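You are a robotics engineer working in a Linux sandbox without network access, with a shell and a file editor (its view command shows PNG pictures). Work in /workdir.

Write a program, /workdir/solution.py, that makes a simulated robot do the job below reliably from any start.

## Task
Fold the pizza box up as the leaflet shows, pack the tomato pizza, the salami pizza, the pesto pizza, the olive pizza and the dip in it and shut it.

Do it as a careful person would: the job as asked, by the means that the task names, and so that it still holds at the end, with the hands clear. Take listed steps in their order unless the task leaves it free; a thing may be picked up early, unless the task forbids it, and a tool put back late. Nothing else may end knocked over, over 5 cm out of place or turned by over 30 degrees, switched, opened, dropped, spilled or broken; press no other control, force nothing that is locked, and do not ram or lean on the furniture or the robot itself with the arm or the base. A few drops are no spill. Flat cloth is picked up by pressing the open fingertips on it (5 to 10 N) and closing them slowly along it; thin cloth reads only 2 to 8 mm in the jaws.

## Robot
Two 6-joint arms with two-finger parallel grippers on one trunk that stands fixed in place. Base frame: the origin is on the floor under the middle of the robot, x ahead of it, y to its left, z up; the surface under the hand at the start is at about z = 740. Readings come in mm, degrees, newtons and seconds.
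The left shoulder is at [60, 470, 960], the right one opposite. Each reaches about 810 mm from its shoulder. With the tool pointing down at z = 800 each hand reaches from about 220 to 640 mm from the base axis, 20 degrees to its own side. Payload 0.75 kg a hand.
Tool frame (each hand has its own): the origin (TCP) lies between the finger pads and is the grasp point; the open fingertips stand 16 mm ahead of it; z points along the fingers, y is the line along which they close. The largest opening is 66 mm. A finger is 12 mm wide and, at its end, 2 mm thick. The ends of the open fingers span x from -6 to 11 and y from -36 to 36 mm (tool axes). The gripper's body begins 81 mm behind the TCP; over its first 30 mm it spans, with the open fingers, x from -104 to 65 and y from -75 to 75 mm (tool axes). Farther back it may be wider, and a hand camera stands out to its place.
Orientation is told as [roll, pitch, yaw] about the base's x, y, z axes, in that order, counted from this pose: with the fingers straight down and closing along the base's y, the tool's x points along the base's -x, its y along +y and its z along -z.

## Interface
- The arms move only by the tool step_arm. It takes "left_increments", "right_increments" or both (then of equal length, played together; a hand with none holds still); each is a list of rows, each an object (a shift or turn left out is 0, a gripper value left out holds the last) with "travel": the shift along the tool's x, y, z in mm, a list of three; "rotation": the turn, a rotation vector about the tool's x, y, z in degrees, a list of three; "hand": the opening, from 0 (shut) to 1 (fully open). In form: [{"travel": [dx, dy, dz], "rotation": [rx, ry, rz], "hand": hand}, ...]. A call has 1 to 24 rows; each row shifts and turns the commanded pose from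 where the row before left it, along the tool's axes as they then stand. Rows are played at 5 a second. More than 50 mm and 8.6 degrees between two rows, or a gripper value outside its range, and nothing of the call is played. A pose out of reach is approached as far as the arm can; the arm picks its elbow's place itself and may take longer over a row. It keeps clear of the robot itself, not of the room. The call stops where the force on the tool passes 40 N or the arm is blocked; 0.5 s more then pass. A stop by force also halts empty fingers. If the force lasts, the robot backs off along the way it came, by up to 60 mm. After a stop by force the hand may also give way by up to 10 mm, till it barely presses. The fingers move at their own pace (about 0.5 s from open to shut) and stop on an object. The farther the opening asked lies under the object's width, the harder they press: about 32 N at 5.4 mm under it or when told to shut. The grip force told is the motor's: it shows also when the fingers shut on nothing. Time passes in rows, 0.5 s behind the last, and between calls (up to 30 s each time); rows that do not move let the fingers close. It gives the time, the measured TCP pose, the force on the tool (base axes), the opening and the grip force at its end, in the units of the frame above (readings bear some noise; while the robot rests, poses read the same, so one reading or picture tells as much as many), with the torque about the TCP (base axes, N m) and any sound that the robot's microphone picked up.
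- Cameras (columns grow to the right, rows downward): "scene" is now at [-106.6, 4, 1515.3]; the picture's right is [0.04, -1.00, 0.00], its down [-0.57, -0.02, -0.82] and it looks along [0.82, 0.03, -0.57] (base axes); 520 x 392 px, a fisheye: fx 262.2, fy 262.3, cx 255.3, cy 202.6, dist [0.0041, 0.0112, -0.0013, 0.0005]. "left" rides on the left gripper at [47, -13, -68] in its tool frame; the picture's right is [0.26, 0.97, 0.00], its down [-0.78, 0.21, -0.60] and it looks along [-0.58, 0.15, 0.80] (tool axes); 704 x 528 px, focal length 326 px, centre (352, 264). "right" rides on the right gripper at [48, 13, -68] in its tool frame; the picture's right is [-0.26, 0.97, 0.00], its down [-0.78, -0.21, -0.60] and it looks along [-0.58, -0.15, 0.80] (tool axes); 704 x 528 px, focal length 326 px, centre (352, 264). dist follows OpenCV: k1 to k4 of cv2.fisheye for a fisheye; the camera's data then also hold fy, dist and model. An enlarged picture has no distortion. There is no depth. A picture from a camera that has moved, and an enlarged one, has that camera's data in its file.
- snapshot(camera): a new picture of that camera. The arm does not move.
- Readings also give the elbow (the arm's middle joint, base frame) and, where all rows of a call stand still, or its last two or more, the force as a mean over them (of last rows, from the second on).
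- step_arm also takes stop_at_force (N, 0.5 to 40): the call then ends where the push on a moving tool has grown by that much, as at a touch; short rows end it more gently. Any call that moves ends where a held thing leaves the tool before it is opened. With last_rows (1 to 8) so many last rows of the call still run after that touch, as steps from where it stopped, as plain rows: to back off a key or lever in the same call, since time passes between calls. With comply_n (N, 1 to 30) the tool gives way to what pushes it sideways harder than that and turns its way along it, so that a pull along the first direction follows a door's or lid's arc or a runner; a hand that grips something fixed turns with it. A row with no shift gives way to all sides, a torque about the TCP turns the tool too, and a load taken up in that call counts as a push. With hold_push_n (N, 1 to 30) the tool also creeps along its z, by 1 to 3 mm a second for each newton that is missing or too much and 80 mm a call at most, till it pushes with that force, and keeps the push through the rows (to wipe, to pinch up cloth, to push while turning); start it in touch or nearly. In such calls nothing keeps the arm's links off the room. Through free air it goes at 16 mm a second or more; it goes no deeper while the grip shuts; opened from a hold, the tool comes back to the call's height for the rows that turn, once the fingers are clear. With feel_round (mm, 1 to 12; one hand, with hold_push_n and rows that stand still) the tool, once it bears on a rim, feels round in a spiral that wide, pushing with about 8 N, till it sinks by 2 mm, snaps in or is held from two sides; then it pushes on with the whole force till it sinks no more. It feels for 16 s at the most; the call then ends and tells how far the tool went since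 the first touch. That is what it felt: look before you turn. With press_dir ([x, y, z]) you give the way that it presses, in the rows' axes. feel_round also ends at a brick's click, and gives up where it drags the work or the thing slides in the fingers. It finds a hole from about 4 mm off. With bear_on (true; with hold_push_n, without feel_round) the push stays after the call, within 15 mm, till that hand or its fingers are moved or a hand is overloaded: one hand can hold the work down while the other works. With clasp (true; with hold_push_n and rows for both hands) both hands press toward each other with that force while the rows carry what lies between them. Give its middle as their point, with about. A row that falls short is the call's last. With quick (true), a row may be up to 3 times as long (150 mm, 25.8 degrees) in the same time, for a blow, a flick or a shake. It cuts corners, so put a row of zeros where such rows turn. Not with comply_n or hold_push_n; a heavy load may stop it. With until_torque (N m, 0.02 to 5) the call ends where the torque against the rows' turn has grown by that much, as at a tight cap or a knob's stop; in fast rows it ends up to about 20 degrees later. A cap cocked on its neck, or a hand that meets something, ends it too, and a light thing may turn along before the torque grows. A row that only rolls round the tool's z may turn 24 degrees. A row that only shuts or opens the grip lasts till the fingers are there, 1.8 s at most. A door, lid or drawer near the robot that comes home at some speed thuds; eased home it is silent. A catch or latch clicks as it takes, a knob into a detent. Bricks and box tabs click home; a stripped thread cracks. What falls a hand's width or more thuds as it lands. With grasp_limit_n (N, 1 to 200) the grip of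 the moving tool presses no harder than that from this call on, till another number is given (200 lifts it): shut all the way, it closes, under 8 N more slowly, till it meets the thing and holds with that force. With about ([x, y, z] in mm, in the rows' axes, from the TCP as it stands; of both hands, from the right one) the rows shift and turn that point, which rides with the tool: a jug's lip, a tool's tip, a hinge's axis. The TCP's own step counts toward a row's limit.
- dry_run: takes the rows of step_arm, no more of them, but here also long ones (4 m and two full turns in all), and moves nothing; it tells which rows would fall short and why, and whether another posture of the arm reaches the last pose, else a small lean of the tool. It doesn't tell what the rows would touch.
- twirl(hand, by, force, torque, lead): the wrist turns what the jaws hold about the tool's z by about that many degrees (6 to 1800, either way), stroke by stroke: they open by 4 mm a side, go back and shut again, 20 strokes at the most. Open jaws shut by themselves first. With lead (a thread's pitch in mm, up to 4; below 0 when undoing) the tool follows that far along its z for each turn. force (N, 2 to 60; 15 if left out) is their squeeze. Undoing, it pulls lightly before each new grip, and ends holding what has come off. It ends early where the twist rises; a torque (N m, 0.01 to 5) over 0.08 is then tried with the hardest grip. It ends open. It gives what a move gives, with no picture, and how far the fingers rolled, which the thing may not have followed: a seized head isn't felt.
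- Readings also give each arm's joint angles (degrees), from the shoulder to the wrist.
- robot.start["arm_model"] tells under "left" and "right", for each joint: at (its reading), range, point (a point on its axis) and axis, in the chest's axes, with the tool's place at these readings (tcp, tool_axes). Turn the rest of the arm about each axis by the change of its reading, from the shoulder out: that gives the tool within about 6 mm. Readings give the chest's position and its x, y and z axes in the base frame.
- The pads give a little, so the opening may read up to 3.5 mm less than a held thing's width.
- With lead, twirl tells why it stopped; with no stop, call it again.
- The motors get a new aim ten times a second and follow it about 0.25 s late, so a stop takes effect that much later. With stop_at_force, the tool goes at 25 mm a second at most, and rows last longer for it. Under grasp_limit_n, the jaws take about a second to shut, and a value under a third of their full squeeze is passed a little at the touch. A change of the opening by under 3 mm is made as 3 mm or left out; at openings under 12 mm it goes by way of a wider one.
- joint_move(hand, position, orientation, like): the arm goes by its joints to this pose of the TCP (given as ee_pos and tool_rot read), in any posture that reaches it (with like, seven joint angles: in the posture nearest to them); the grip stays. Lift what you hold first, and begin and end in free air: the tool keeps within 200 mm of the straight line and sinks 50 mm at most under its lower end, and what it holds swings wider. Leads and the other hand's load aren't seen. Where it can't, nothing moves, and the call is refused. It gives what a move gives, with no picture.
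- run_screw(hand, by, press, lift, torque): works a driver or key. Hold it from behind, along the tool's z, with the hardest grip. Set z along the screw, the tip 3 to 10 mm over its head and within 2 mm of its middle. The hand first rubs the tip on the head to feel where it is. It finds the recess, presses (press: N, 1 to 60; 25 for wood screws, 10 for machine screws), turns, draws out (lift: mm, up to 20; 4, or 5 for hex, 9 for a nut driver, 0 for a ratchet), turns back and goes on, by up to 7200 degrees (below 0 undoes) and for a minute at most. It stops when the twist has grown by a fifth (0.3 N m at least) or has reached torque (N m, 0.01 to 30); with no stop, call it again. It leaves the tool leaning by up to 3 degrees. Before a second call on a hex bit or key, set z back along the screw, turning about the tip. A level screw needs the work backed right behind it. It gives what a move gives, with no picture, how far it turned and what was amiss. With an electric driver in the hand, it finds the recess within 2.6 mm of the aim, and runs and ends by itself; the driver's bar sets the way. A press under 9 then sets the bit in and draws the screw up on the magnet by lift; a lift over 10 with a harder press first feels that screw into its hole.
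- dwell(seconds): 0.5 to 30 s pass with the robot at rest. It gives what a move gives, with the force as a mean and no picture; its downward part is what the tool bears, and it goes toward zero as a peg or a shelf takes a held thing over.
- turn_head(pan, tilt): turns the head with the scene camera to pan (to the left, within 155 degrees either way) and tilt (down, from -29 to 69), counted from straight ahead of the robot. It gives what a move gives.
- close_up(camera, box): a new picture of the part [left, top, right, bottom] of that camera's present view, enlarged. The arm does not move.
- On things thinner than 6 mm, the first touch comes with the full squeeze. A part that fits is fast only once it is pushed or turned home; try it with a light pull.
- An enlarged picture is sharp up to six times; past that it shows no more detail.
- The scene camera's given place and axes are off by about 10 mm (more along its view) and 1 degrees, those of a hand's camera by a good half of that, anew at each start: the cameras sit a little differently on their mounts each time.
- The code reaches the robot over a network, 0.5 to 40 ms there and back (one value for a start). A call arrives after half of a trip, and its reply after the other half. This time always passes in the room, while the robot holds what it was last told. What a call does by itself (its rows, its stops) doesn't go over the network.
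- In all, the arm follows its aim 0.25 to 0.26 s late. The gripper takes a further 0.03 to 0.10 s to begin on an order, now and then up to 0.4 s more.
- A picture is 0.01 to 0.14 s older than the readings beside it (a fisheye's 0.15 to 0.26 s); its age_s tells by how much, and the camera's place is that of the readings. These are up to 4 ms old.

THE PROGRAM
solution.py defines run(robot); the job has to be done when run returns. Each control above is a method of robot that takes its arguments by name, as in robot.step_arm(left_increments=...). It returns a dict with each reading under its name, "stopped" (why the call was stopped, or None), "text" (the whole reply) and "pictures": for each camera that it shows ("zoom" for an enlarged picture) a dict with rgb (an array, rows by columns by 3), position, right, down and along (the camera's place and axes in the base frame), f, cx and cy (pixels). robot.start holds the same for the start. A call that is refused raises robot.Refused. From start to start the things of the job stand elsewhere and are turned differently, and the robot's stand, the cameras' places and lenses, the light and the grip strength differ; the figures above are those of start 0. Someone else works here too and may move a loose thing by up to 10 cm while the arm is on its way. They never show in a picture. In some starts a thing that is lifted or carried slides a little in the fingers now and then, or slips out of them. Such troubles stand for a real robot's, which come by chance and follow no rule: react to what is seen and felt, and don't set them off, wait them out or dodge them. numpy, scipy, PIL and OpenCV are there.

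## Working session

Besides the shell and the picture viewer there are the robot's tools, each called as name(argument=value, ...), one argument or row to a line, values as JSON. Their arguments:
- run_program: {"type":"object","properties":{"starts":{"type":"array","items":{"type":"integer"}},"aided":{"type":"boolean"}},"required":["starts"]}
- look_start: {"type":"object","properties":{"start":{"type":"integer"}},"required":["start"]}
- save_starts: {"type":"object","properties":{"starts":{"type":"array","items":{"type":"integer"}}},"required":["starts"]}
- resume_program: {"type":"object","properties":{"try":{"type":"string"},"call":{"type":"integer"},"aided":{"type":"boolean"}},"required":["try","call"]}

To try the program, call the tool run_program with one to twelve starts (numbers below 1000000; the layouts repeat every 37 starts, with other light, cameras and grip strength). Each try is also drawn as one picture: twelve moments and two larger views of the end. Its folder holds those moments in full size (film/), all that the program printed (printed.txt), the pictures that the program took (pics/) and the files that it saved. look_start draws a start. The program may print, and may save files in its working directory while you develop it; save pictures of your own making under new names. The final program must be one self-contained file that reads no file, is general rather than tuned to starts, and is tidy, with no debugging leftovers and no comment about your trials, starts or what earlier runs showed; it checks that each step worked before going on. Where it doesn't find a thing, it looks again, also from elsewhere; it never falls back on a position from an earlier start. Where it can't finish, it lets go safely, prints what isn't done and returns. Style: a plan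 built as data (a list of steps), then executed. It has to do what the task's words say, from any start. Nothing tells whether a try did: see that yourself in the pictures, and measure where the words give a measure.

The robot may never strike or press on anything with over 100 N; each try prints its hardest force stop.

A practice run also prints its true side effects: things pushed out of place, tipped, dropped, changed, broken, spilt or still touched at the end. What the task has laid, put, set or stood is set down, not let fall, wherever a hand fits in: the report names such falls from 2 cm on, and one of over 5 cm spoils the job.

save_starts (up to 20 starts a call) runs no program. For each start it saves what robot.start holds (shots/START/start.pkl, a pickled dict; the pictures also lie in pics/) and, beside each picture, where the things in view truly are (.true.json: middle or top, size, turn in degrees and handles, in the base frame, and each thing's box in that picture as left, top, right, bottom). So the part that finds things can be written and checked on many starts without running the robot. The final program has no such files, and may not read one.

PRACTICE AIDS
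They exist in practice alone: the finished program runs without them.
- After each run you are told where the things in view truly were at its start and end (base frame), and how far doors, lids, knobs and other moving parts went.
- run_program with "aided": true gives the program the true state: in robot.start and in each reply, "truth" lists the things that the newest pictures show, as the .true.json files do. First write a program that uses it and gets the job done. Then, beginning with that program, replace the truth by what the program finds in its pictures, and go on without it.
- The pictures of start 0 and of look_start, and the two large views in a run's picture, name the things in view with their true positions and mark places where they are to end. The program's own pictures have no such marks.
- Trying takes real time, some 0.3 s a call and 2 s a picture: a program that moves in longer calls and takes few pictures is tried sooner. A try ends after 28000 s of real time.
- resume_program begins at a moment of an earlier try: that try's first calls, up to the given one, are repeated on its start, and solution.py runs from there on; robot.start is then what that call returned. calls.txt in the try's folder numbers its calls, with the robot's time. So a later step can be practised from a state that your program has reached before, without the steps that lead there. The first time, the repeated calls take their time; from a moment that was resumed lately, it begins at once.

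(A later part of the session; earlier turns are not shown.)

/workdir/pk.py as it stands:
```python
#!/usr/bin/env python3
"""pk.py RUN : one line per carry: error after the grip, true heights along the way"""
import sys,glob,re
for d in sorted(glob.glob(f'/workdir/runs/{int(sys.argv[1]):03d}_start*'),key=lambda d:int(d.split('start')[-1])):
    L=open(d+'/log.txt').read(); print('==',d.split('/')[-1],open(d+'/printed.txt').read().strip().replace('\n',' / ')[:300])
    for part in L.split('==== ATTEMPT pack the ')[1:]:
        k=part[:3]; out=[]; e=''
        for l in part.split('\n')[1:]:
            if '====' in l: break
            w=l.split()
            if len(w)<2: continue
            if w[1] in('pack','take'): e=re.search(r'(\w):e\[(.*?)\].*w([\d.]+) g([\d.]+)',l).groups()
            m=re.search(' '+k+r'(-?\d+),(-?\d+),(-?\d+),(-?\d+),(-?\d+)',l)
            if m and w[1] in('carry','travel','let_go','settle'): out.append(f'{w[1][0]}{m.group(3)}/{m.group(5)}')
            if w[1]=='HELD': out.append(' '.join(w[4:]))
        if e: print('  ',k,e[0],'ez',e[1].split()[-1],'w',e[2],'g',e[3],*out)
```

run_program(
  starts=[86,38,111,113,118,121],
  aided=true,
)

```text
start 86: the program ran to its end; ended at 681 s after 375 calls; force stops 0; side effects: supper olive broken; picture: runs/116_start86/film.png
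truly, at the start (base frame, mm): pizza box middle [314.0, -49.0, 741.0], turned 16.0 degrees; tomato pizza middle [555.0, -229.0, 759.0], turned 88.0 degrees; pizza box inside top [314.0, -47.0, 743.0], turned 16.0 degrees; salami pizza middle [563.0, -131.0, 759.0], turned 83.0 degrees; pesto pizza middle [571.0, -33.0, 759.0], turned 87.0 degrees; olive pizza middle [579.0, 64.0, 759.0], turned 82.0 degrees; dip middle [586.0, 155.0, 763.0], turned 85.0 degrees; pizza box wall top middle [353.0, -188.0, 741.0], turned to -0.0 degrees (shut 90.0, open 0.0); pizza box front wall middle [345.0, -161.0, 741.0], turned to -0.0 degrees (shut 90.0, open 0.0); pizza box inner wall middle [361.0, -215.0, 741.0], turned to 0.0 degrees (shut 90.0, open 0.0); pizza box right front ear middle [453.0, -132.0, 741.0], turned to -0.0 degrees (shut 90.0, open 0.0); pizza box left front ear middle [238.0, -192.0, 741.0], turned to -0.0 degrees (shut 90.0, open 0.0); pizza box right lid wing middle [350.0, 202.0, 741.0], turned to 0.0 degrees (shut 90.0, open 0.0); pizza box lid middle [253.0, 171.0, 741.0], turned to 0.0 degrees (shut 90.0, open 0.0); pizza box right back ear middle [390.0, 93.0, 741.0], turned to 0.0 degrees (shut 90.0, open 0.0); pizza box back wall middle [283.0, 64.0, 741.0], turned to -0.0 degrees (shut 90.0, open 0.0)
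truly, at the end (base frame, mm): pizza box middle [314.0, -48.0, 741.0], turned 16.0 degrees; tomato pizza middle [283.0, -105.0, 752.0], turned 105.0 degrees; pizza box inside top [314.0, -47.0, 743.0], turned 16.0 degrees; salami pizza middle [367.0, -79.0, 752.0], turned 104.0 degrees; pesto pizza middle [259.0, -13.0, 752.0], turned 105.0 degrees; olive pizza middle [594.0, 61.0, 759.0], turned 105.0 degrees; dip middle [582.0, 154.0, 763.0], turned 86.0 degrees; battery barrel middle [298.0, -397.0, 783.0], turned -90.0 degrees; slim battery middle [298.0, -449.0, 769.0], turned 180.0 degrees; cell holder middle [298.0, -437.0, 753.0], turned -90.0 degrees; slim battery middle [298.0, -489.0, 769.0], turned 180.0 degrees; microphone handle middle [418.0, -407.0, 792.0], turned -90.0 degrees; pizza box lid flap middle [224.0, 274.0, 741.0], turned to 0.0 degrees (shut 90.0, open 0.0); pizza box left front ear middle [238.0, -192.0, 742.0], turned to 0.0 degrees (shut 90.0, open 0.0); pizza box inner wall middle [361.0, -215.0, 741.0], turned to -0.0 degrees (shut 90.0, open 0.0); six-sided ring middle [448.0, -492.0, 744.0], turned -90.0 degrees
truly, parts that move: pizza box wall top turns from 90 (shut) to 0 (open) degrees: -0 at the start, -0 to -0 on the way, -0 at the end; pizza box front wall turns from 90 (shut) to 0 (open) degrees: -0 at the start, -0 to -0 on the way, 0 at the end; pizza box inner wall turns from 90 (shut) to 0 (open) degrees: 0 at the start, 0 to 0 on the way, -0 at the end; pizza box right front ear turns from 90 (shut) to 0 (open) degrees: -0 at the start, -0 to -0 on the way, 0 at the end; pizza box left front ear turns from 90 (shut) to 0 (open) degrees: -0 at the start, -0 to -0 on the way, 0 at the end; pizza box right lid wing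 turns from 90 (shut) to 0 (open) degrees: 0 at the start, 0 to 0 on the way, 0 at the end; pizza box lid turns from 90 (shut) to 0 (open) degrees: 0 at the start, 0 to 0 on the way, -0 at the end; pizza box right back ear turns from 90 (shut) to 0 (open) degrees: 0 at the start, 0 to 0 on the way, 0 at the end
pack the olive pizza: the olive pizza is not well in the fingers
pack the olive pizza: the olive pizza is not well in the fingers
pack the olive pizza: the olive pizza is not well in the fingers
pack the olive pizza: the olive pizza is not where it was
pack the olive pizza: the olive pizza is not where it was
pack the olive pizza: the olive pizza is not where it was
pack the olive pizza: the olive pizza is not where it was
MB 168 calls 375 first not done: pack the olive pizza

start 38: the program ran to its end; ended at 1045 s after 562 calls; force stops 0; side effects: none; picture: runs/116_start38/film.png
truly, at the start (base frame, mm): pizza box middle [339.0, -141.0, 741.0], turned 2.0 degrees; tomato pizza middle [591.0, 44.0, 759.0], turned -86.0 degrees; pizza box inside top [339.0, -139.0, 743.0], turned 2.0 degrees; salami pizza middle [594.0, -53.0, 759.0], turned -91.0 degrees; pesto pizza middle [596.0, -151.0, 759.0], turned -87.0 degrees; olive pizza middle [599.0, -249.0, 759.0], turned -92.0 degrees; dip middle [601.0, -340.0, 763.0], turned -89.0 degrees; pizza box lid middle [331.0, 87.0, 741.0], turned to 0.0 degrees (shut 90.0, open 0.0); pizza box right lid wing middle [433.0, 94.0, 741.0], turned to 0.0 degrees (shut 90.0, open 0.0); pizza box back wall middle [335.0, -24.0, 741.0], turned to -0.0 degrees (shut 90.0, open 0.0); pizza box left lid wing middle [230.0, 87.0, 741.0], turned to 0.0 degrees (shut 90.0, open 0.0); pizza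 box lid flap middle [328.0, 194.0, 741.0], turned to 0.0 degrees (shut 90.0, open 0.0); pizza box right back ear middle [446.0, -21.0, 741.0], turned to 0.0 degrees (shut 90.0, open 0.0); pizza box front wall middle [343.0, -258.0, 741.0], turned to -0.0 degrees (shut 90.0, open 0.0); pizza box wall top middle [344.0, -286.0, 741.0], turned to -0.0 degrees (shut 90.0, open 0.0); pizza box inner wall middle [345.0, -314.0, 741.0], turned to 0.0 degrees (shut 90.0, open 0.0)
truly, at the end (base frame, mm): pizza box middle [345.0, -50.0, 741.0], turned 4.0 degrees; tomato pizza middle [384.0, 9.0, 752.0], turned -85.0 degrees; pizza box inside top [345.0, -48.0, 743.0], turned 4.0 degrees; salami pizza middle [303.0, -100.0, 752.0], turned -86.0 degrees; pesto pizza middle [391.0, -92.0, 752.0], turned -87.0 degrees; olive pizza middle [297.0, -2.0, 752.0], turned -87.0 degrees; dip middle [538.0, -322.0, 754.0], turned -158.0 degrees; battery barrel middle [348.0, -547.0, 783.0], turned -90.0 degrees; pizza box lid flap middle [324.0, 285.0, 742.0], turned to 0.1 degrees (shut 90.0, open 0.0); slim battery middle [348.0, -599.0, 769.0], turned 180.0 degrees; cell holder middle [348.0, -587.0, 753.0], turned -90.0 degrees; pizza box inner wall middle [356.0, -222.0, 742.0], turned to -0.0 degrees (shut 90.0, open 0.0); microphone handle middle [468.0, -557.0, 792.0], turned -90.0 degrees; slim battery middle [348.0, -639.0, 769.0], turned 180.0 degrees; pizza box wall top middle [354.0, -195.0, 742.0], turned to 0.2 degrees (shut 90.0, open 0.0); pizza box left lid wing middle [229.0, 175.0, 742.0], turned to 0.1 degrees (shut 90.0, open 0.0)
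truly, parts that move: pizza box lid turns from 90 (shut) to 0 (open) degrees: 0 at the start, 0 to 0 on the way, -0 at the end; pizza box right lid wing turns from 90 (shut) to 0 (open) degrees: 0 at the start, 0 to 0.1 on the way, 0.1 at the end; pizza box back wall turns from 90 (shut) to 0 (open) degrees: -0 at the start, -0 to -0 on the way, 0 at the end; pizza box left lid wing turns from 90 (shut) to 0 (open) degrees: 0 at the start, 0 to 0.1 on the way, 0.1 at the end; pizza box lid flap turns from 90 (shut) to 0 (open) degrees: 0 at the start, 0 to 0.1 on the way, 0.1 at the end; pizza box right back ear turns from 90 (shut) to 0 (open) degrees: 0 at the start, 0 to 0 on the way, 0 at the end; pizza box front wall turns from 90 (shut) to 0 (open) degrees: -0 at the start, -0 to -0 on the way, 0 at the end; pizza box wall top turns from 90 (shut) to 0 (open) degrees: -0 at the start, -0 to 0.2 on the way, 0.2 at the end
pack the dip: dropped on purpose
pack the dip: dropped on purpose
pack the dip: dropped on purpose
pack the dip: the dip is not where it was
pack the dip: the dip is not where it was
pack the dip: the dip is not where it was
pack the dip: the dip is not where it was
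pack the dip: the dip is not where it was
pack the dip: the dip is not where it was
pack the dip: the dip is not where it was
pack the dip: the dip is not where it was
pack the dip: the dip is not where it was
MB 168 calls 562 first not done: pack the dip

start 111: the program ran to its end; ended at 825 s after 433 calls; force stops 0; side effects: none; picture: runs/116_start111/film.png
truly, at the start (base frame, mm): pizza box middle [361.0, -110.0, 741.0], turned -4.0 degrees; tomato pizza middle [613.0, 162.0, 759.0], turned -91.0 degrees; pizza box inside top [361.0, -108.0, 743.0], turned -4.0 degrees; salami pizza middle [606.0, 64.0, 759.0], turned -96.0 degrees; pesto pizza middle [599.0, -34.0, 759.0], turned -92.0 degrees; olive pizza middle [592.0, -131.0, 759.0], turned -97.0 degrees; dip middle [586.0, -222.0, 763.0], turned -94.0 degrees; pizza box front wall middle [352.0, -226.0, 741.0], turned to -0.0 degrees (shut 90.0, open 0.0); pizza box wall top middle [350.0, -254.0, 741.0], turned to -0.0 degrees (shut 90.0, open 0.0); pizza box inner wall middle [348.0, -282.0, 741.0], turned to 0.0 degrees (shut 90.0, open 0.0); pizza box right front ear middle [463.0, -235.0, 741.0], turned to -0.0 degrees (shut 90.0, open 0.0); pizza box left front ear middle [241.0, -218.0, 741.0], turned to -0.0 degrees (shut 90.0, open 0.0); pizza box right side middle [472.0, -118.0, 741.0], turned to 0.0 degrees (shut 90.0, open 0.0); pizza box left side middle [250.0, -101.0, 741.0], turned to 0.0 degrees (shut 90.0, open 0.0); battery barrel middle [348.0, -447.0, 783.0], turned -90.0 degrees; pizza box left lid wing middle [277.0, 129.0, 741.0], turned to 0.0 degrees (shut 90.0, open 0.0)
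truly, at the end (base frame, mm): pizza box middle [342.0, -43.0, 741.0], turned 3.0 degrees; tomato pizza middle [383.0, 12.0, 752.0], turned -87.0 degrees; pizza box inside top [342.0, -41.0, 743.0], turned 3.0 degrees; salami pizza middle [295.0, 7.0, 752.0], turned -87.0 degrees; pesto pizza middle [301.0, -93.0, 752.0], turned -87.0 degrees; olive pizza middle [388.0, -88.0, 752.0], turned -87.0 degrees; dip middle [343.0, -40.0, 756.0], turned -89.0 degrees; battery barrel middle [348.0, -447.0, 783.0], turned -90.0 degrees; pizza box inner wall middle [350.0, -216.0, 742.0], turned to 0.1 degrees (shut 90.0, open 0.0); pizza box wall top middle [349.0, -188.0, 742.0], turned to -0.1 degrees (shut 90.0, open 0.0); microphone handle middle [468.0, -457.0, 792.0], turned -90.0 degrees; pizza box front wall middle [348.0, -160.0, 742.0], turned to 0.0 degrees (shut 90.0, open 0.0); cell holder middle [348.0, -487.0, 753.0], turned -90.0 degrees; pizza box left front ear middle [236.0, -166.0, 742.0], turned to 0.0 degrees (shut 90.0, open 0.0); pizza box lid flap middle [325.0, 292.0, 742.0], turned to 0.0 degrees (shut 90.0, open 0.0); pizza box right front ear middle [459.0, -155.0, 742.0], turned to 0.0 degrees (shut 90.0, open 0.0)
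truly, parts that move: pizza box front wall turns from 90 (shut) to 0 (open) degrees: -0 at the start, -0 to -0 on the way, 0 at the end; pizza box wall top turns from 90 (shut) to 0 (open) degrees: -0 at the start, -0.1 to -0 on the way, -0.1 at the end; pizza box inner wall turns from 90 (shut) to 0 (open) degrees: 0 at the start, 0 to 0.1 on the way, 0.1 at the end; pizza box right front ear turns from 90 (shut) to 0 (open) degrees: -0 at the start, -0 to -0 on the way, 0 at the end; pizza box left front ear turns from 90 (shut) to 0 (open) degrees: -0 at the start, -0 to -0 on the way, 0 at the end; pizza box right side turns from 90 (shut) to 0 (open) degrees: 0 at the start, 0 to 0 on the way, -0 at the end; pizza box left side turns from 90 (shut) to 0 (open) degrees: 0 at the start, 0 to 0 on the way, 0 at the end; pizza box left lid wing turns from 90 (shut) to 0 (open) degrees: 0 at the start, 0 to 0.1 on the way, 0.1 at the end
pack the dip: dropped on purpose
pack the dip: dropped on purpose
pack the dip: the dip is not where it was
pack the dip: the dip is not where it was
pack the dip: the dip is not where it was
pack the dip: dropped on purpose
MB 164 calls 433 first not done: None

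start 113: the program ran to its end; ended at 522 s after 320 calls; force stops 0; side effects: none; picture: runs/116_start113/film.png
truly, at the start (base frame, mm): pizza box middle [271.0, 4.0, 741.0], turned 1.0 degrees; tomato pizza middle [528.0, 186.0, 759.0], turned -87.0 degrees; pizza box inside top [271.0, 5.0, 743.0], turned 1.0 degrees; salami pizza middle [528.0, 88.0, 759.0], turned -92.0 degrees; pesto pizza middle [527.0, -10.0, 759.0], turned -88.0 degrees; olive pizza middle [527.0, -108.0, 759.0], turned -93.0 degrees; dip middle [527.0, -199.0, 763.0], turned -90.0 degrees; pizza box right lid wing middle [368.0, 237.0, 741.0], turned to 0.0 degrees (shut 90.0, open 0.0); pizza box right back ear middle [380.0, 122.0, 741.0], turned to 0.0 degrees (shut 90.0, open 0.0); pizza box lid middle [266.0, 232.0, 741.0], turned to 0.0 degrees (shut 90.0, open 0.0); pizza box back wall middle [268.0, 120.0, 741.0], turned to -0.0 degrees (shut 90.0, open 0.0); pizza box front wall middle [273.0, -113.0, 741.0], turned to -0.0 degrees (shut 90.0, open 0.0); pizza box wall top middle [273.0, -141.0, 741.0], turned to -0.0 degrees (shut 90.0, open 0.0); pizza box inner wall middle [274.0, -169.0, 741.0], turned to 0.0 degrees (shut 90.0, open 0.0); pizza box lid flap middle [264.0, 339.0, 741.0], turned to 0.0 degrees (shut 90.0, open 0.0); pizza box right side middle [382.0, 6.0, 741.0], turned to 0.0 degrees (shut 90.0, open 0.0)
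truly, at the end (base frame, mm): pizza box middle [331.0, -31.0, 741.0], turned 3.0 degrees; tomato pizza middle [372.0, 22.0, 752.0], turned -86.0 degrees; pizza box inside top [331.0, -29.0, 743.0], turned 3.0 degrees; salami pizza middle [283.0, 19.0, 752.0], turned -87.0 degrees; pesto pizza middle [290.0, -79.0, 752.0], turned -86.0 degrees; olive pizza middle [378.0, -73.0, 752.0], turned -87.0 degrees; dip middle [329.0, -28.0, 756.0], turned -77.0 degrees; battery barrel middle [298.0, -397.0, 783.0], turned -90.0 degrees; microphone handle middle [418.0, -407.0, 792.0], turned -90.0 degrees; pizza box inner wall middle [341.0, -204.0, 742.0], turned to 0.1 degrees (shut 90.0, open 0.0); cell holder middle [298.0, -437.0, 753.0], turned -90.0 degrees; pizza box wall top middle [339.0, -176.0, 742.0], turned to -0.1 degrees (shut 90.0, open 0.0); pizza box front wall middle [338.0, -148.0, 742.0], turned to 0.0 degrees (shut 90.0, open 0.0); pizza box left front ear middle [226.0, -155.0, 742.0], turned to 0.0 degrees (shut 90.0, open 0.0); pizza box lid flap middle [312.0, 304.0, 742.0], turned to 0.0 degrees (shut 90.0, open 0.0); pizza box right front ear middle [449.0, -142.0, 742.0], turned to 0.0 degrees (shut 90.0, open 0.0)
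truly, parts that move: pizza box right lid wing turns from 90 (shut) to 0 (open) degrees: 0 at the start, 0 to 0.1 on the way, 0.1 at the end; pizza box right back ear turns from 90 (shut) to 0 (open) degrees: 0 at the start, 0 to 0 on the way, 0 at the end; pizza box lid turns from 90 (shut) to 0 (open) degrees: 0 at the start, 0 to 0 on the way, -0 at the end; pizza box back wall turns from 90 (shut) to 0 (open) degrees: -0 at the start, -0 to -0 on the way, 0 at the end; pizza box front wall turns from 90 (shut) to 0 (open) degrees: -0 at the start, -0 to -0 on the way, 0 at the end; pizza box wall top turns from 90 (shut) to 0 (open) degrees: -0 at the start, -0.1 to -0 on the way, -0.1 at the end; pizza box inner wall turns from 90 (shut) to 0 (open) degrees: 0 at the start, 0 to 0.1 on the way, 0.1 at the end; pizza box lid flap turns from 90 (shut) to 0 (open) degrees: 0 at the start, 0 to 0 on the way, 0 at the end
pack the dip: dropped on purpose
pack the dip: dropped on purpose
pack the dip: dropped on purpose
pack the dip: stopped in row 5 (right hand): the held thing left the tool; the commanded pose is now the measured one
MB 164 calls 320 first not done: None

start 118: the program ran to its end; ended at 479 s after 290 calls; force stops 0; side effects: none; picture: runs/116_start118/film.png
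truly, at the start (base frame, mm): pizza box middle [296.0, -101.0, 741.0], turned 14.0 degrees; tomato pizza middle [525.0, 266.0, 759.0], turned -84.0 degrees; pizza box inside top [296.0, -100.0, 743.0], turned 14.0 degrees; salami pizza middle [530.0, 168.0, 759.0], turned -89.0 degrees; pesto pizza middle [535.0, 70.0, 759.0], turned -85.0 degrees; olive pizza middle [540.0, -28.0, 759.0], turned -90.0 degrees; dip middle [544.0, -118.0, 763.0], turned -87.0 degrees; pizza box right lid wing middle [339.0, 148.0, 741.0], turned to 0.0 degrees (shut 90.0, open 0.0); pizza box right back ear middle [376.0, 38.0, 741.0], turned to 0.0 degrees (shut 90.0, open 0.0); pizza box lid middle [241.0, 120.0, 741.0], turned to 0.0 degrees (shut 90.0, open 0.0); pizza box lid flap middle [215.0, 224.0, 741.0], turned to 0.0 degrees (shut 90.0, open 0.0); serving board middle [542.0, 77.0, 745.0], turned -87.0 degrees; pizza box front wall middle [325.0, -215.0, 741.0], turned to -0.0 degrees (shut 90.0, open 0.0); pizza box back wall middle [268.0, 12.0, 741.0], turned to -0.0 degrees (shut 90.0, open 0.0); pizza box wall top middle [332.0, -242.0, 741.0], turned to -0.0 degrees (shut 90.0, open 0.0); pizza box right side middle [405.0, -74.0, 741.0], turned to 0.0 degrees (shut 90.0, open 0.0)
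truly, at the end (base frame, mm): pizza box middle [334.0, -43.0, 741.0], turned 4.0 degrees; tomato pizza middle [373.0, 11.0, 752.0], turned -85.0 degrees; pizza box inside top [334.0, -42.0, 743.0], turned 4.0 degrees; salami pizza middle [285.0, 5.0, 752.0], turned -85.0 degrees; pesto pizza middle [382.0, -82.0, 752.0], turned -85.0 degrees; olive pizza middle [294.0, -91.0, 752.0], turned -85.0 degrees; dip middle [332.0, -40.0, 756.0], turned -57.0 degrees; battery barrel middle [298.0, -447.0, 783.0], turned -90.0 degrees; pizza box inner wall middle [347.0, -216.0, 742.0], turned to 0.0 degrees (shut 90.0, open 0.0); microphone handle middle [418.0, -457.0, 792.0], turned -90.0 degrees; pizza box wall top middle [345.0, -188.0, 742.0], turned to -0.1 degrees (shut 90.0, open 0.0); pizza box front wall middle [343.0, -160.0, 742.0], turned to 0.0 degrees (shut 90.0, open 0.0); slim battery middle [298.0, -499.0, 769.0], turned 180.0 degrees; cell holder middle [298.0, -487.0, 753.0], turned -90.0 degrees; pizza box left front ear middle [232.0, -169.0, 742.0], turned to 0.0 degrees (shut 90.0, open 0.0); pizza box lid flap middle [308.0, 291.0, 742.0], turned to 0.3 degrees (shut 90.0, open 0.0)
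truly, parts that move: pizza box right lid wing turns from 90 (shut) to 0 (open) degrees: 0 at the start, 0 to 0.1 on the way, 0.1 at the end; pizza box right back ear turns from 90 (shut) to 0 (open) degrees: 0 at the start, 0 to 0 on the way, 0 at the end; pizza box lid turns from 90 (shut) to 0 (open) degrees: 0 at the start, 0 to 0 on the way, -0 at the end; pizza box lid flap turns from 90 (shut) to 0 (open) degrees: 0 at the start, 0 to 0.3 on the way, 0.3 at the end; pizza box front wall turns from 90 (shut) to 0 (open) degrees: -0 at the start, -0 to -0 on the way, 0 at the end; pizza box back wall turns from 90 (shut) to 0 (open) degrees: -0 at the start, -0 to -0 on the way, 0 at the end; pizza box wall top turns from 90 (shut) to 0 (open) degrees: -0 at the start, -0.1 to -0 on the way, -0.1 at the end; pizza box right side turns from 90 (shut) to 0 (open) degrees: 0 at the start, 0 to 0 on the way, 0 at the end
pack the dip: dropped on purpose
pack the dip: dropped on purpose
pack the dip: dropped on purpose
MB 163 calls 290 first not done: None

start 121: the program ran to its end; ended at 482 s after 284 calls; force stops 0; side effects: none; picture: runs/116_start121/film.png
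truly, at the start (base frame, mm): pizza box middle [301.0, -15.0, 741.0], turned 29.0 degrees; tomato pizza middle [522.0, 266.0, 759.0], turned -82.0 degrees; pizza box inside top [301.0, -13.0, 743.0], turned 29.0 degrees; salami pizza middle [531.0, 169.0, 759.0], turned -87.0 degrees; pesto pizza middle [539.0, 71.0, 759.0], turned -83.0 degrees; olive pizza middle [547.0, -27.0, 759.0], turned -88.0 degrees; dip middle [555.0, -117.0, 763.0], turned -85.0 degrees; pizza box front wall middle [358.0, -117.0, 741.0], turned to -0.0 degrees (shut 90.0, open 0.0); pizza box wall top middle [372.0, -142.0, 741.0], turned to -0.0 degrees (shut 90.0, open 0.0); pizza box right back ear middle [343.0, 141.0, 741.0], turned to 0.0 degrees (shut 90.0, open 0.0); pizza box inner wall middle [385.0, -166.0, 741.0], turned to -0.0 degrees (shut 90.0, open 0.0); pizza box left front ear middle [261.0, -172.0, 741.0], turned to -0.0 degrees (shut 90.0, open 0.0); pizza box back wall middle [245.0, 87.0, 741.0], turned to -0.0 degrees (shut 90.0, open 0.0); pizza box right front ear middle [456.0, -64.0, 741.0], turned to -0.0 degrees (shut 90.0, open 0.0); pizza box right lid wing middle [278.0, 237.0, 741.0], turned to 0.0 degrees (shut 90.0, open 0.0); pizza box right side middle [399.0, 39.0, 741.0], turned to 0.0 degrees (shut 90.0, open 0.0)
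truly, at the end (base frame, mm): pizza box middle [328.0, -39.0, 741.0], turned 9.0 degrees; tomato pizza middle [362.0, 18.0, 752.0], turned -81.0 degrees; pizza box inside top [328.0, -37.0, 743.0], turned 9.0 degrees; salami pizza middle [275.0, 11.0, 752.0], turned -83.0 degrees; pesto pizza middle [377.0, -72.0, 752.0], turned -82.0 degrees; olive pizza middle [292.0, -91.0, 752.0], turned -81.0 degrees; dip middle [320.0, -31.0, 756.0], turned -44.0 degrees; battery barrel middle [298.0, -397.0, 783.0], turned -90.0 degrees; microphone handle middle [418.0, -407.0, 792.0], turned -90.0 degrees; pizza box inner wall middle [354.0, -210.0, 742.0], turned to 0.1 degrees (shut 90.0, open 0.0); cell holder middle [298.0, -437.0, 753.0], turned -90.0 degrees; pizza box wall top middle [350.0, -182.0, 742.0], turned to -0.1 degrees (shut 90.0, open 0.0); pizza box front wall middle [346.0, -154.0, 742.0], turned to 0.0 degrees (shut 90.0, open 0.0); pizza box left front ear middle [236.0, -171.0, 742.0], turned to 0.0 degrees (shut 90.0, open 0.0); pizza box lid flap middle [278.0, 293.0, 742.0], turned to 0.0 degrees (shut 90.0, open 0.0); six-sided ring middle [448.0, -492.0, 744.0], turned -90.0 degrees
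truly, parts that move: pizza box front wall turns from 90 (shut) to 0 (open) degrees: -0 at the start, -0 to -0 on the way, 0 at the end; pizza box wall top turns from 90 (shut) to 0 (open) degrees: -0 at the start, -0.1 to -0 on the way, -0.1 at the end; pizza box right back ear turns from 90 (shut) to 0 (open) degrees: 0 at the start, 0 to 0 on the way, 0 at the end; pizza box inner wall turns from 90 (shut) to 0 (open) degrees: -0 at the start, -0 to 0.1 on the way, 0.1 at the end; pizza box left front ear turns from 90 (shut) to 0 (open) degrees: -0 at the start, -0 to -0 on the way, 0 at the end; pizza box back wall turns from 90 (shut) to 0 (open) degrees: -0 at the start, -0 to -0 on the way, 0 at the end; pizza box right front ear turns from 90 (shut) to 0 (open) degrees: -0 at the start, -0 to -0 on the way, 0 at the end; pizza box right lid wing turns from 90 (shut) to 0 (open) degrees: 0 at the start, 0 to 0.1 on the way, 0 at the end
pack the dip: dropped on purpose
pack the dip: dropped on purpose
pack the dip: dropped on purpose
MB 164 calls 284 first not done: None
```

```bash
cd /workdir; python3 pk.py 116 | cut -c1-130 | grep -v "^==" | head -60; awk '/ATTEMPT pack the olive/{f=1} f' runs/116_start86/log.txt | grep -v "withdraw\|LOOK" | head -48 | cut -c1-170
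```

```text
   tom l ez 4.5 w 42.9 g 0.8 c802/4 t829/27 lean34 dx0.2 dz0.9 c769/27 s767/27 s768/27 c758/11 l752/0 l752/0
   sal r ez 3.7 w 45.9 g 1.8 c803/3 t829/32 lean39 dx0.9 dz3.6 c773/32 c759/12 l752/0
   pes r ez -1.3 w 44.8 g 2.0 c810/0 t832/12 lean15 dx-0.1 dz0.3 c771/12 s770/12 s774/12 s774/12 c758/11 l752/0
   oli r ez -0.3 w 42.2 g 6.1 c810/0 t829/10 lean15 dx0.0 dz0.0 unseen c770/10 s770/10 s772/10 s772/10 c756/10 l752/0
   dip r ez 0.6 w 41.4 g 6.0 c794/1 c786/66 c753/0
   dip r ez 2.2 w 42.2 g 10.3 c783/0 c753/0
   dip r ez 2.3 w 42.2 g 5.2 c784/0 c786/66 c754/180
   tom r ez -0.1 w 45.2 g 2.8 c809/0 t832/12 lean15 dx0.3 dz0.3 c774/12 c758/11 l752/0
   sal r ez -1.2 w 44.9 g 9.1 c810/0 t837/12 lean15 dx-0.8 dz2.8 c777/12 s777/12 s777/12 c762/12 l752/0
   pes r ez 4.9 w 42.8 g 7.7 c805/0 t829/20 lean39 dx-0.0 dz0.5 c770/20 s769/20 s769/20 c755/8 l752/0
   oli l ez 8.2 w 43.9 g 1.1
   oli l ez 13.4 w 42.8 g 2.9
   oli l ez 14.2 w 43.2 g 2.3
   tom l ez 4.5 w 44.4 g 1.8 c805/0 t825/25 lean28 dx1.1 dz2.9 c769/25 s768/25 s768/25 c757/10 l752/0
   sal l ez 4.3 w 45.3 g 3.2 l759/0
   sal l ez 0.7 w 45.3 g 3.0 c809/0 t829/17 lean22 dx-0.1 dz0.3 c775/17 s773/17 s774/17 c757/10 l752/0 l752/0
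   pes r ez -0.6 w 43.5 g 4.2 l759/0
   pes r ez -2.4 w 43.4 g 3.6 c810/0 t834/22 lean28 dx0.1 dz0.1 c775/22 s774/22 c759/12 l752/0 l752/0
   oli r ez 1. w 42.8 g 4.6 c806/0 t828/12 lean15 dx0.0 dz0.0 unseen c770/12 s769/12 c756/9 l752/0
   dip r ez 1.5 w 42.1 g 4.3 c790/0 c763/0
   dip r ez -0.1 w 41.4 g 5.7 c792/0 c788/66 c761/78
   dip r ez 2.9 w 41.9 g 3.0 c788/78 c785/26 c763/0
   dip r ez 1.9 w 42.4 g 5.0 c811/0 t833/0 lean15 dx-0.1 dz0.5 c772/0 s771/0 c757/0 l756/0
   tom l ez 0. w 46.2 g 2.4 c806/0 t833/12 lean15 dx-0.0 dz-0.0 c774/12 s773/12 s773/12 s774/12 c758/11 l752/0
   sal l ez 1.8 w 46.2 g 2.5 c807/0 t832/32 lean39 dx0.0 dz0.1 c772/33 s770/32 s772/32 c756/10 l752/0
   pes r ez -0.9 w 46.0 g 2.7 c814/0 t833/22 lean28 dx0.0 dz0.1 c772/22 s771/22 s772/22 s772/22 c758/11 l752/0
   oli r ez -0.9 w 46.0 g 2.8 c810/0 t830/12 lean15 dx-0.5 dz0.5 c772/12 s772/12 s773/12 s773/12 c756/10 l752/0
   dip r ez -0.5 w 42.0 g 2.8 c795/0 c763/0
   dip r ez -0.2 w 41.6 g 5.3 c792/0 c763/0
   dip r ez -0.8 w 42.0 g 3.6 c794/0 c763/0
   dip r ez -0.6 w 42.0 g 2.8 c764/1 c763/0
   dip r ez 0. w 41.6 g 5.2 c814/0 t830/0 lean15 dx0.2 dz-0.1 c772/0 c757/0 l756/0
   tom l ez -0.1 w 42.9 g 6.0 c806/0 t829/12 lean15 dx0.5 dz3.6 c772/12 s772/12 s773/12 s773/12 c759/12 l752/0
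   sal l ez 1.3 w 42.6 g 6.5 c804/1 t831/33 lean39 dx-0.0 dz-0.9 c771/33 s770/33 s771/33 s771/33 c756/10 l752/0
   pes l ez 3. w 45.0 g 2.6 c805/1 t826/9 lean15 dx-0.0 dz0.1 c766/9 s767/10 s769/10 s770/10 c756/9 l752/0
   oli r ez -0.8 w 42.9 g 5.0 c811/0 t829/22 lean28 dx0.0 dz0.0 unseen c770/22 s770/22 s770/22 c757/10 l752/0
   dip r ez -0.3 w 41.8 g 3.2 c793/0 c763/0
   dip r ez -0.2 w 41.8 g 3.5 c793/0 c763/0
   dip r ez -1.9 w 41.6 g 2.6 c795/1 c763/0
   dip r ez 0.6 w 41.9 g 4.3 c813/0 t831/0 lean15 dx-0.0 dz0.2 c771/0 c757/0 l756/0
   tom l ez 0.3 w 46.2 g 3.0 c806/0 t831/12 lean15 dx-0.3 dz1.0 c774/12 s773/12 s774/12 c758/10 l752/0
   sal l ez 1.2 w 50.9 g 2.3 c806/0 t833/33 lean39 dx0.6 dz6.0 c777/33 s776/33 s777/33 s777/33 c763/17 l752/0
   pes l ez 3.3 w 45.4 g 2.5 c804/0 t827/10 lean15 dx-0.0 dz0.2 c768/10 s774/10 s771/10 s770/10 c754/6 l752/0
   oli r ez -0.6 w 46.6 g 3.6 c809/0 t832/24 lean28 dx0.1 dz0.3 c770/24 c755/8 l752/0 l752/0
   dip r ez -0.7 w 41.8 g 4.0 c793/0 c763/0
   dip r ez -1.1 w 41.9 g 2.8 c795/0 c763/0
   dip r ez -2.1 w 41.4 g 4.1 c795/0 c763/0
   dip r ez -1.6 w 41.6 g 3.6 c816/0 t835/1 lean15 dx-0.2 dz0.7 c774/0 c759/0 l756/0
147 ==== ATTEMPT pack the olive pizza box314,-48,741,16,0
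148 travel l:e[-1.5  0.  -2.1] F[-6.  3. -0.] w66.0 g0.2  
150 travel l:e[-3.9  2.7  0.3] F[-4.  3. -0.] w66.0 g0.1  
151 travel l:e[-0.5 -0.7 -0.3] F[-6.  4. -0.] w66.0 g0.0  
152 close_in l:e[ 2.3 -2.4  7.9] F[ 1.  1. 13.] w66.0 g0.1 oli581,64,759,84,0 
153 settle l:e[ 2.3 -2.2  7.8] F[ 2. -0.  9.] w66.0 g0.1  
154 settle l:e[ 2.2 -1.9  7.7] F[ 3. -1. 13.] w66.0 g0.0  
155 settle l:e[ 2.2 -2.   7.7] F[ 3. -1. 12.] w66.0 g0.2  
156 pack l:e[ 2.7 -0.9  7.7] F[-5.  4.  1.] w52.4 g2.9 oli586,64,760,84,0 
157 pack l:e[ 2.4 -0.9  8.2] F[-1.  0.  0.] w43.9 g1.1 oli587,62,760,89,1 
158 back_out l:e[ 0.4 -2.6 -0.4] F[ 7. -4. -1.] w65.6 g0.1 oli587,61,759,90,0 
159 travel l:e[ 121.1 -120.   -81.9] F[ 3. -2. -1.] w65.6 g0.1  
160 travel l:e[ 0.6 -1.1  0.9] F[ 3. -3.  1.] w65.6 g0.0  
166 travel l:e[-0.  -0.2  1. ] F[ 2. -1.  0.] w65.6 g0.0  
168 travel r:e[-0.5  0.4 -0.3] F[3. 1. 0.] w66.0 g0.1  
172 travel r:e[ 0.8 -0.2 -2.6] F[-2. -4. -1.] w66.0 g0.0  
174 travel r:e[ 1.5 -0.6  1.3] F[2. 1. 1.] w66.0 g0.0  
175 ==== RESULT 147 pack the olive pizza  t425
175 ==== ATTEMPT pack the olive pizza box314,-48,741,16,0
176 travel r:e[-0.5 -0.1 -0.1] F[-2. -2. -2.] w66.0 g0.0  
178 travel l:e[-0.9  1.4 -0.2] F[-5.  3.  1.] w65.6 g0.1  
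180 travel l:e[-0.8  0.3 -0.2] F[-5.  3.  0.] w65.6 g0.0  
181 close_in l:e[ 4.  -3.7 14.7] F[ 1.  2. 10.] w66.0 g0.5 oli590,61,759,92,0 dip587,154,763,85,0 
182 settle l:e[ 3.7 -3.6 14.4] F[-4.  3.  9.] w65.3 g0.0  
183 settle l:e[ 3.8 -3.5 14.4] F[-3.  2.  9.] w65.3 g0.1  
184 settle l:e[ 3.8 -3.4 14.4] F[-4.  3. 10.] w65.6 g0.0  
185 pack l:e[ 2.2 -4.3 13.9] F[-1.  0.  2.] w49.6 g2.7 oli596,62,759,94,0 
186 pack l:e[ 2.3 -3.9 13.4] F[0. 0. 2.] w42.8 g2.9 oli596,61,759,97,2 
187 back_out l:e[-1.1 -0.4 -0.3] F[ 7. -4. -1.] w66.0 g0.1 oli590,61,759,98,0 dip582,155,763,86,0 
188 travel l:e[ 1.3 -1.1  0.7] F[ 3. -1.  0.] w66.0 g0.1  
194 travel l:e[ 1.5 -0.5  0.1] F[ 3. -1. -0.] w66.0 g0.1  
196 travel r:e[-0.   0.4  2.5] F[3. 1. 2.] w66.0 g0.1  
200 travel r:e[-1.  -1.5 -1.6] F[-2. -4. -1.] w66.0 g0.0  
202 travel r:e[1.2 1.  0.5] F[3. 1. 2.] w66.0 g0.1  
204 travel r:e[-1.9 -1.7 -1.9] F[-3. -2. -1.] w66.0 g0.1  
206 travel r:e[-0.  -0.2  0.7] F[ 2.  2. -1.] w66.0 g0.0  
208 travel l:e[ 0.3 -0.2 -2. ] F[-3.  4. -2.] w66.0 g0.1  
210 travel l:e[ 1.2 -1.   0.6] F[ 2. -2.  1.] w66.0 g0.0  
211 ==== RESULT 175 pack the olive pizza  t524
211 ==== ATTEMPT pack the olive pizza box314,-48,741,16,0
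212 travel r:e[-0.9 -0.2 -0.9] F[-3. -2. -1.] w66.0 g0.1  
214 travel l:e[-0.8 -0.1 -0.9] F[-5.  2.  0.] w66.0 g0.1  
216 travel l:e[-0.5  0.1  0. ] F[ 4. -2. -1.] w66.0 g0.1  
218 travel l:e[-3.7 -0.1  5. ] F[-4.  3.  0.] w66.0 g0.0  
219 travel l:e[-0.2 -0.3  0.3] F[-2.  1.  0.] w66.0 g0.0  
220 close_in l:e[ 2.8 -3.8 15.8] F[-7.  6. 10.] w66.0 g0.2 oli591,60,759,98,0 dip583,154,763,86,0 
221 settle l:e[ 3.5 -4.6 15.7] F[-3.  2. 10.] w66.0 g0.0  
222 settle l:e[ 3.5 -4.4 15.4] F[ 1. -1. 14.] w66.0 g0.0  
```

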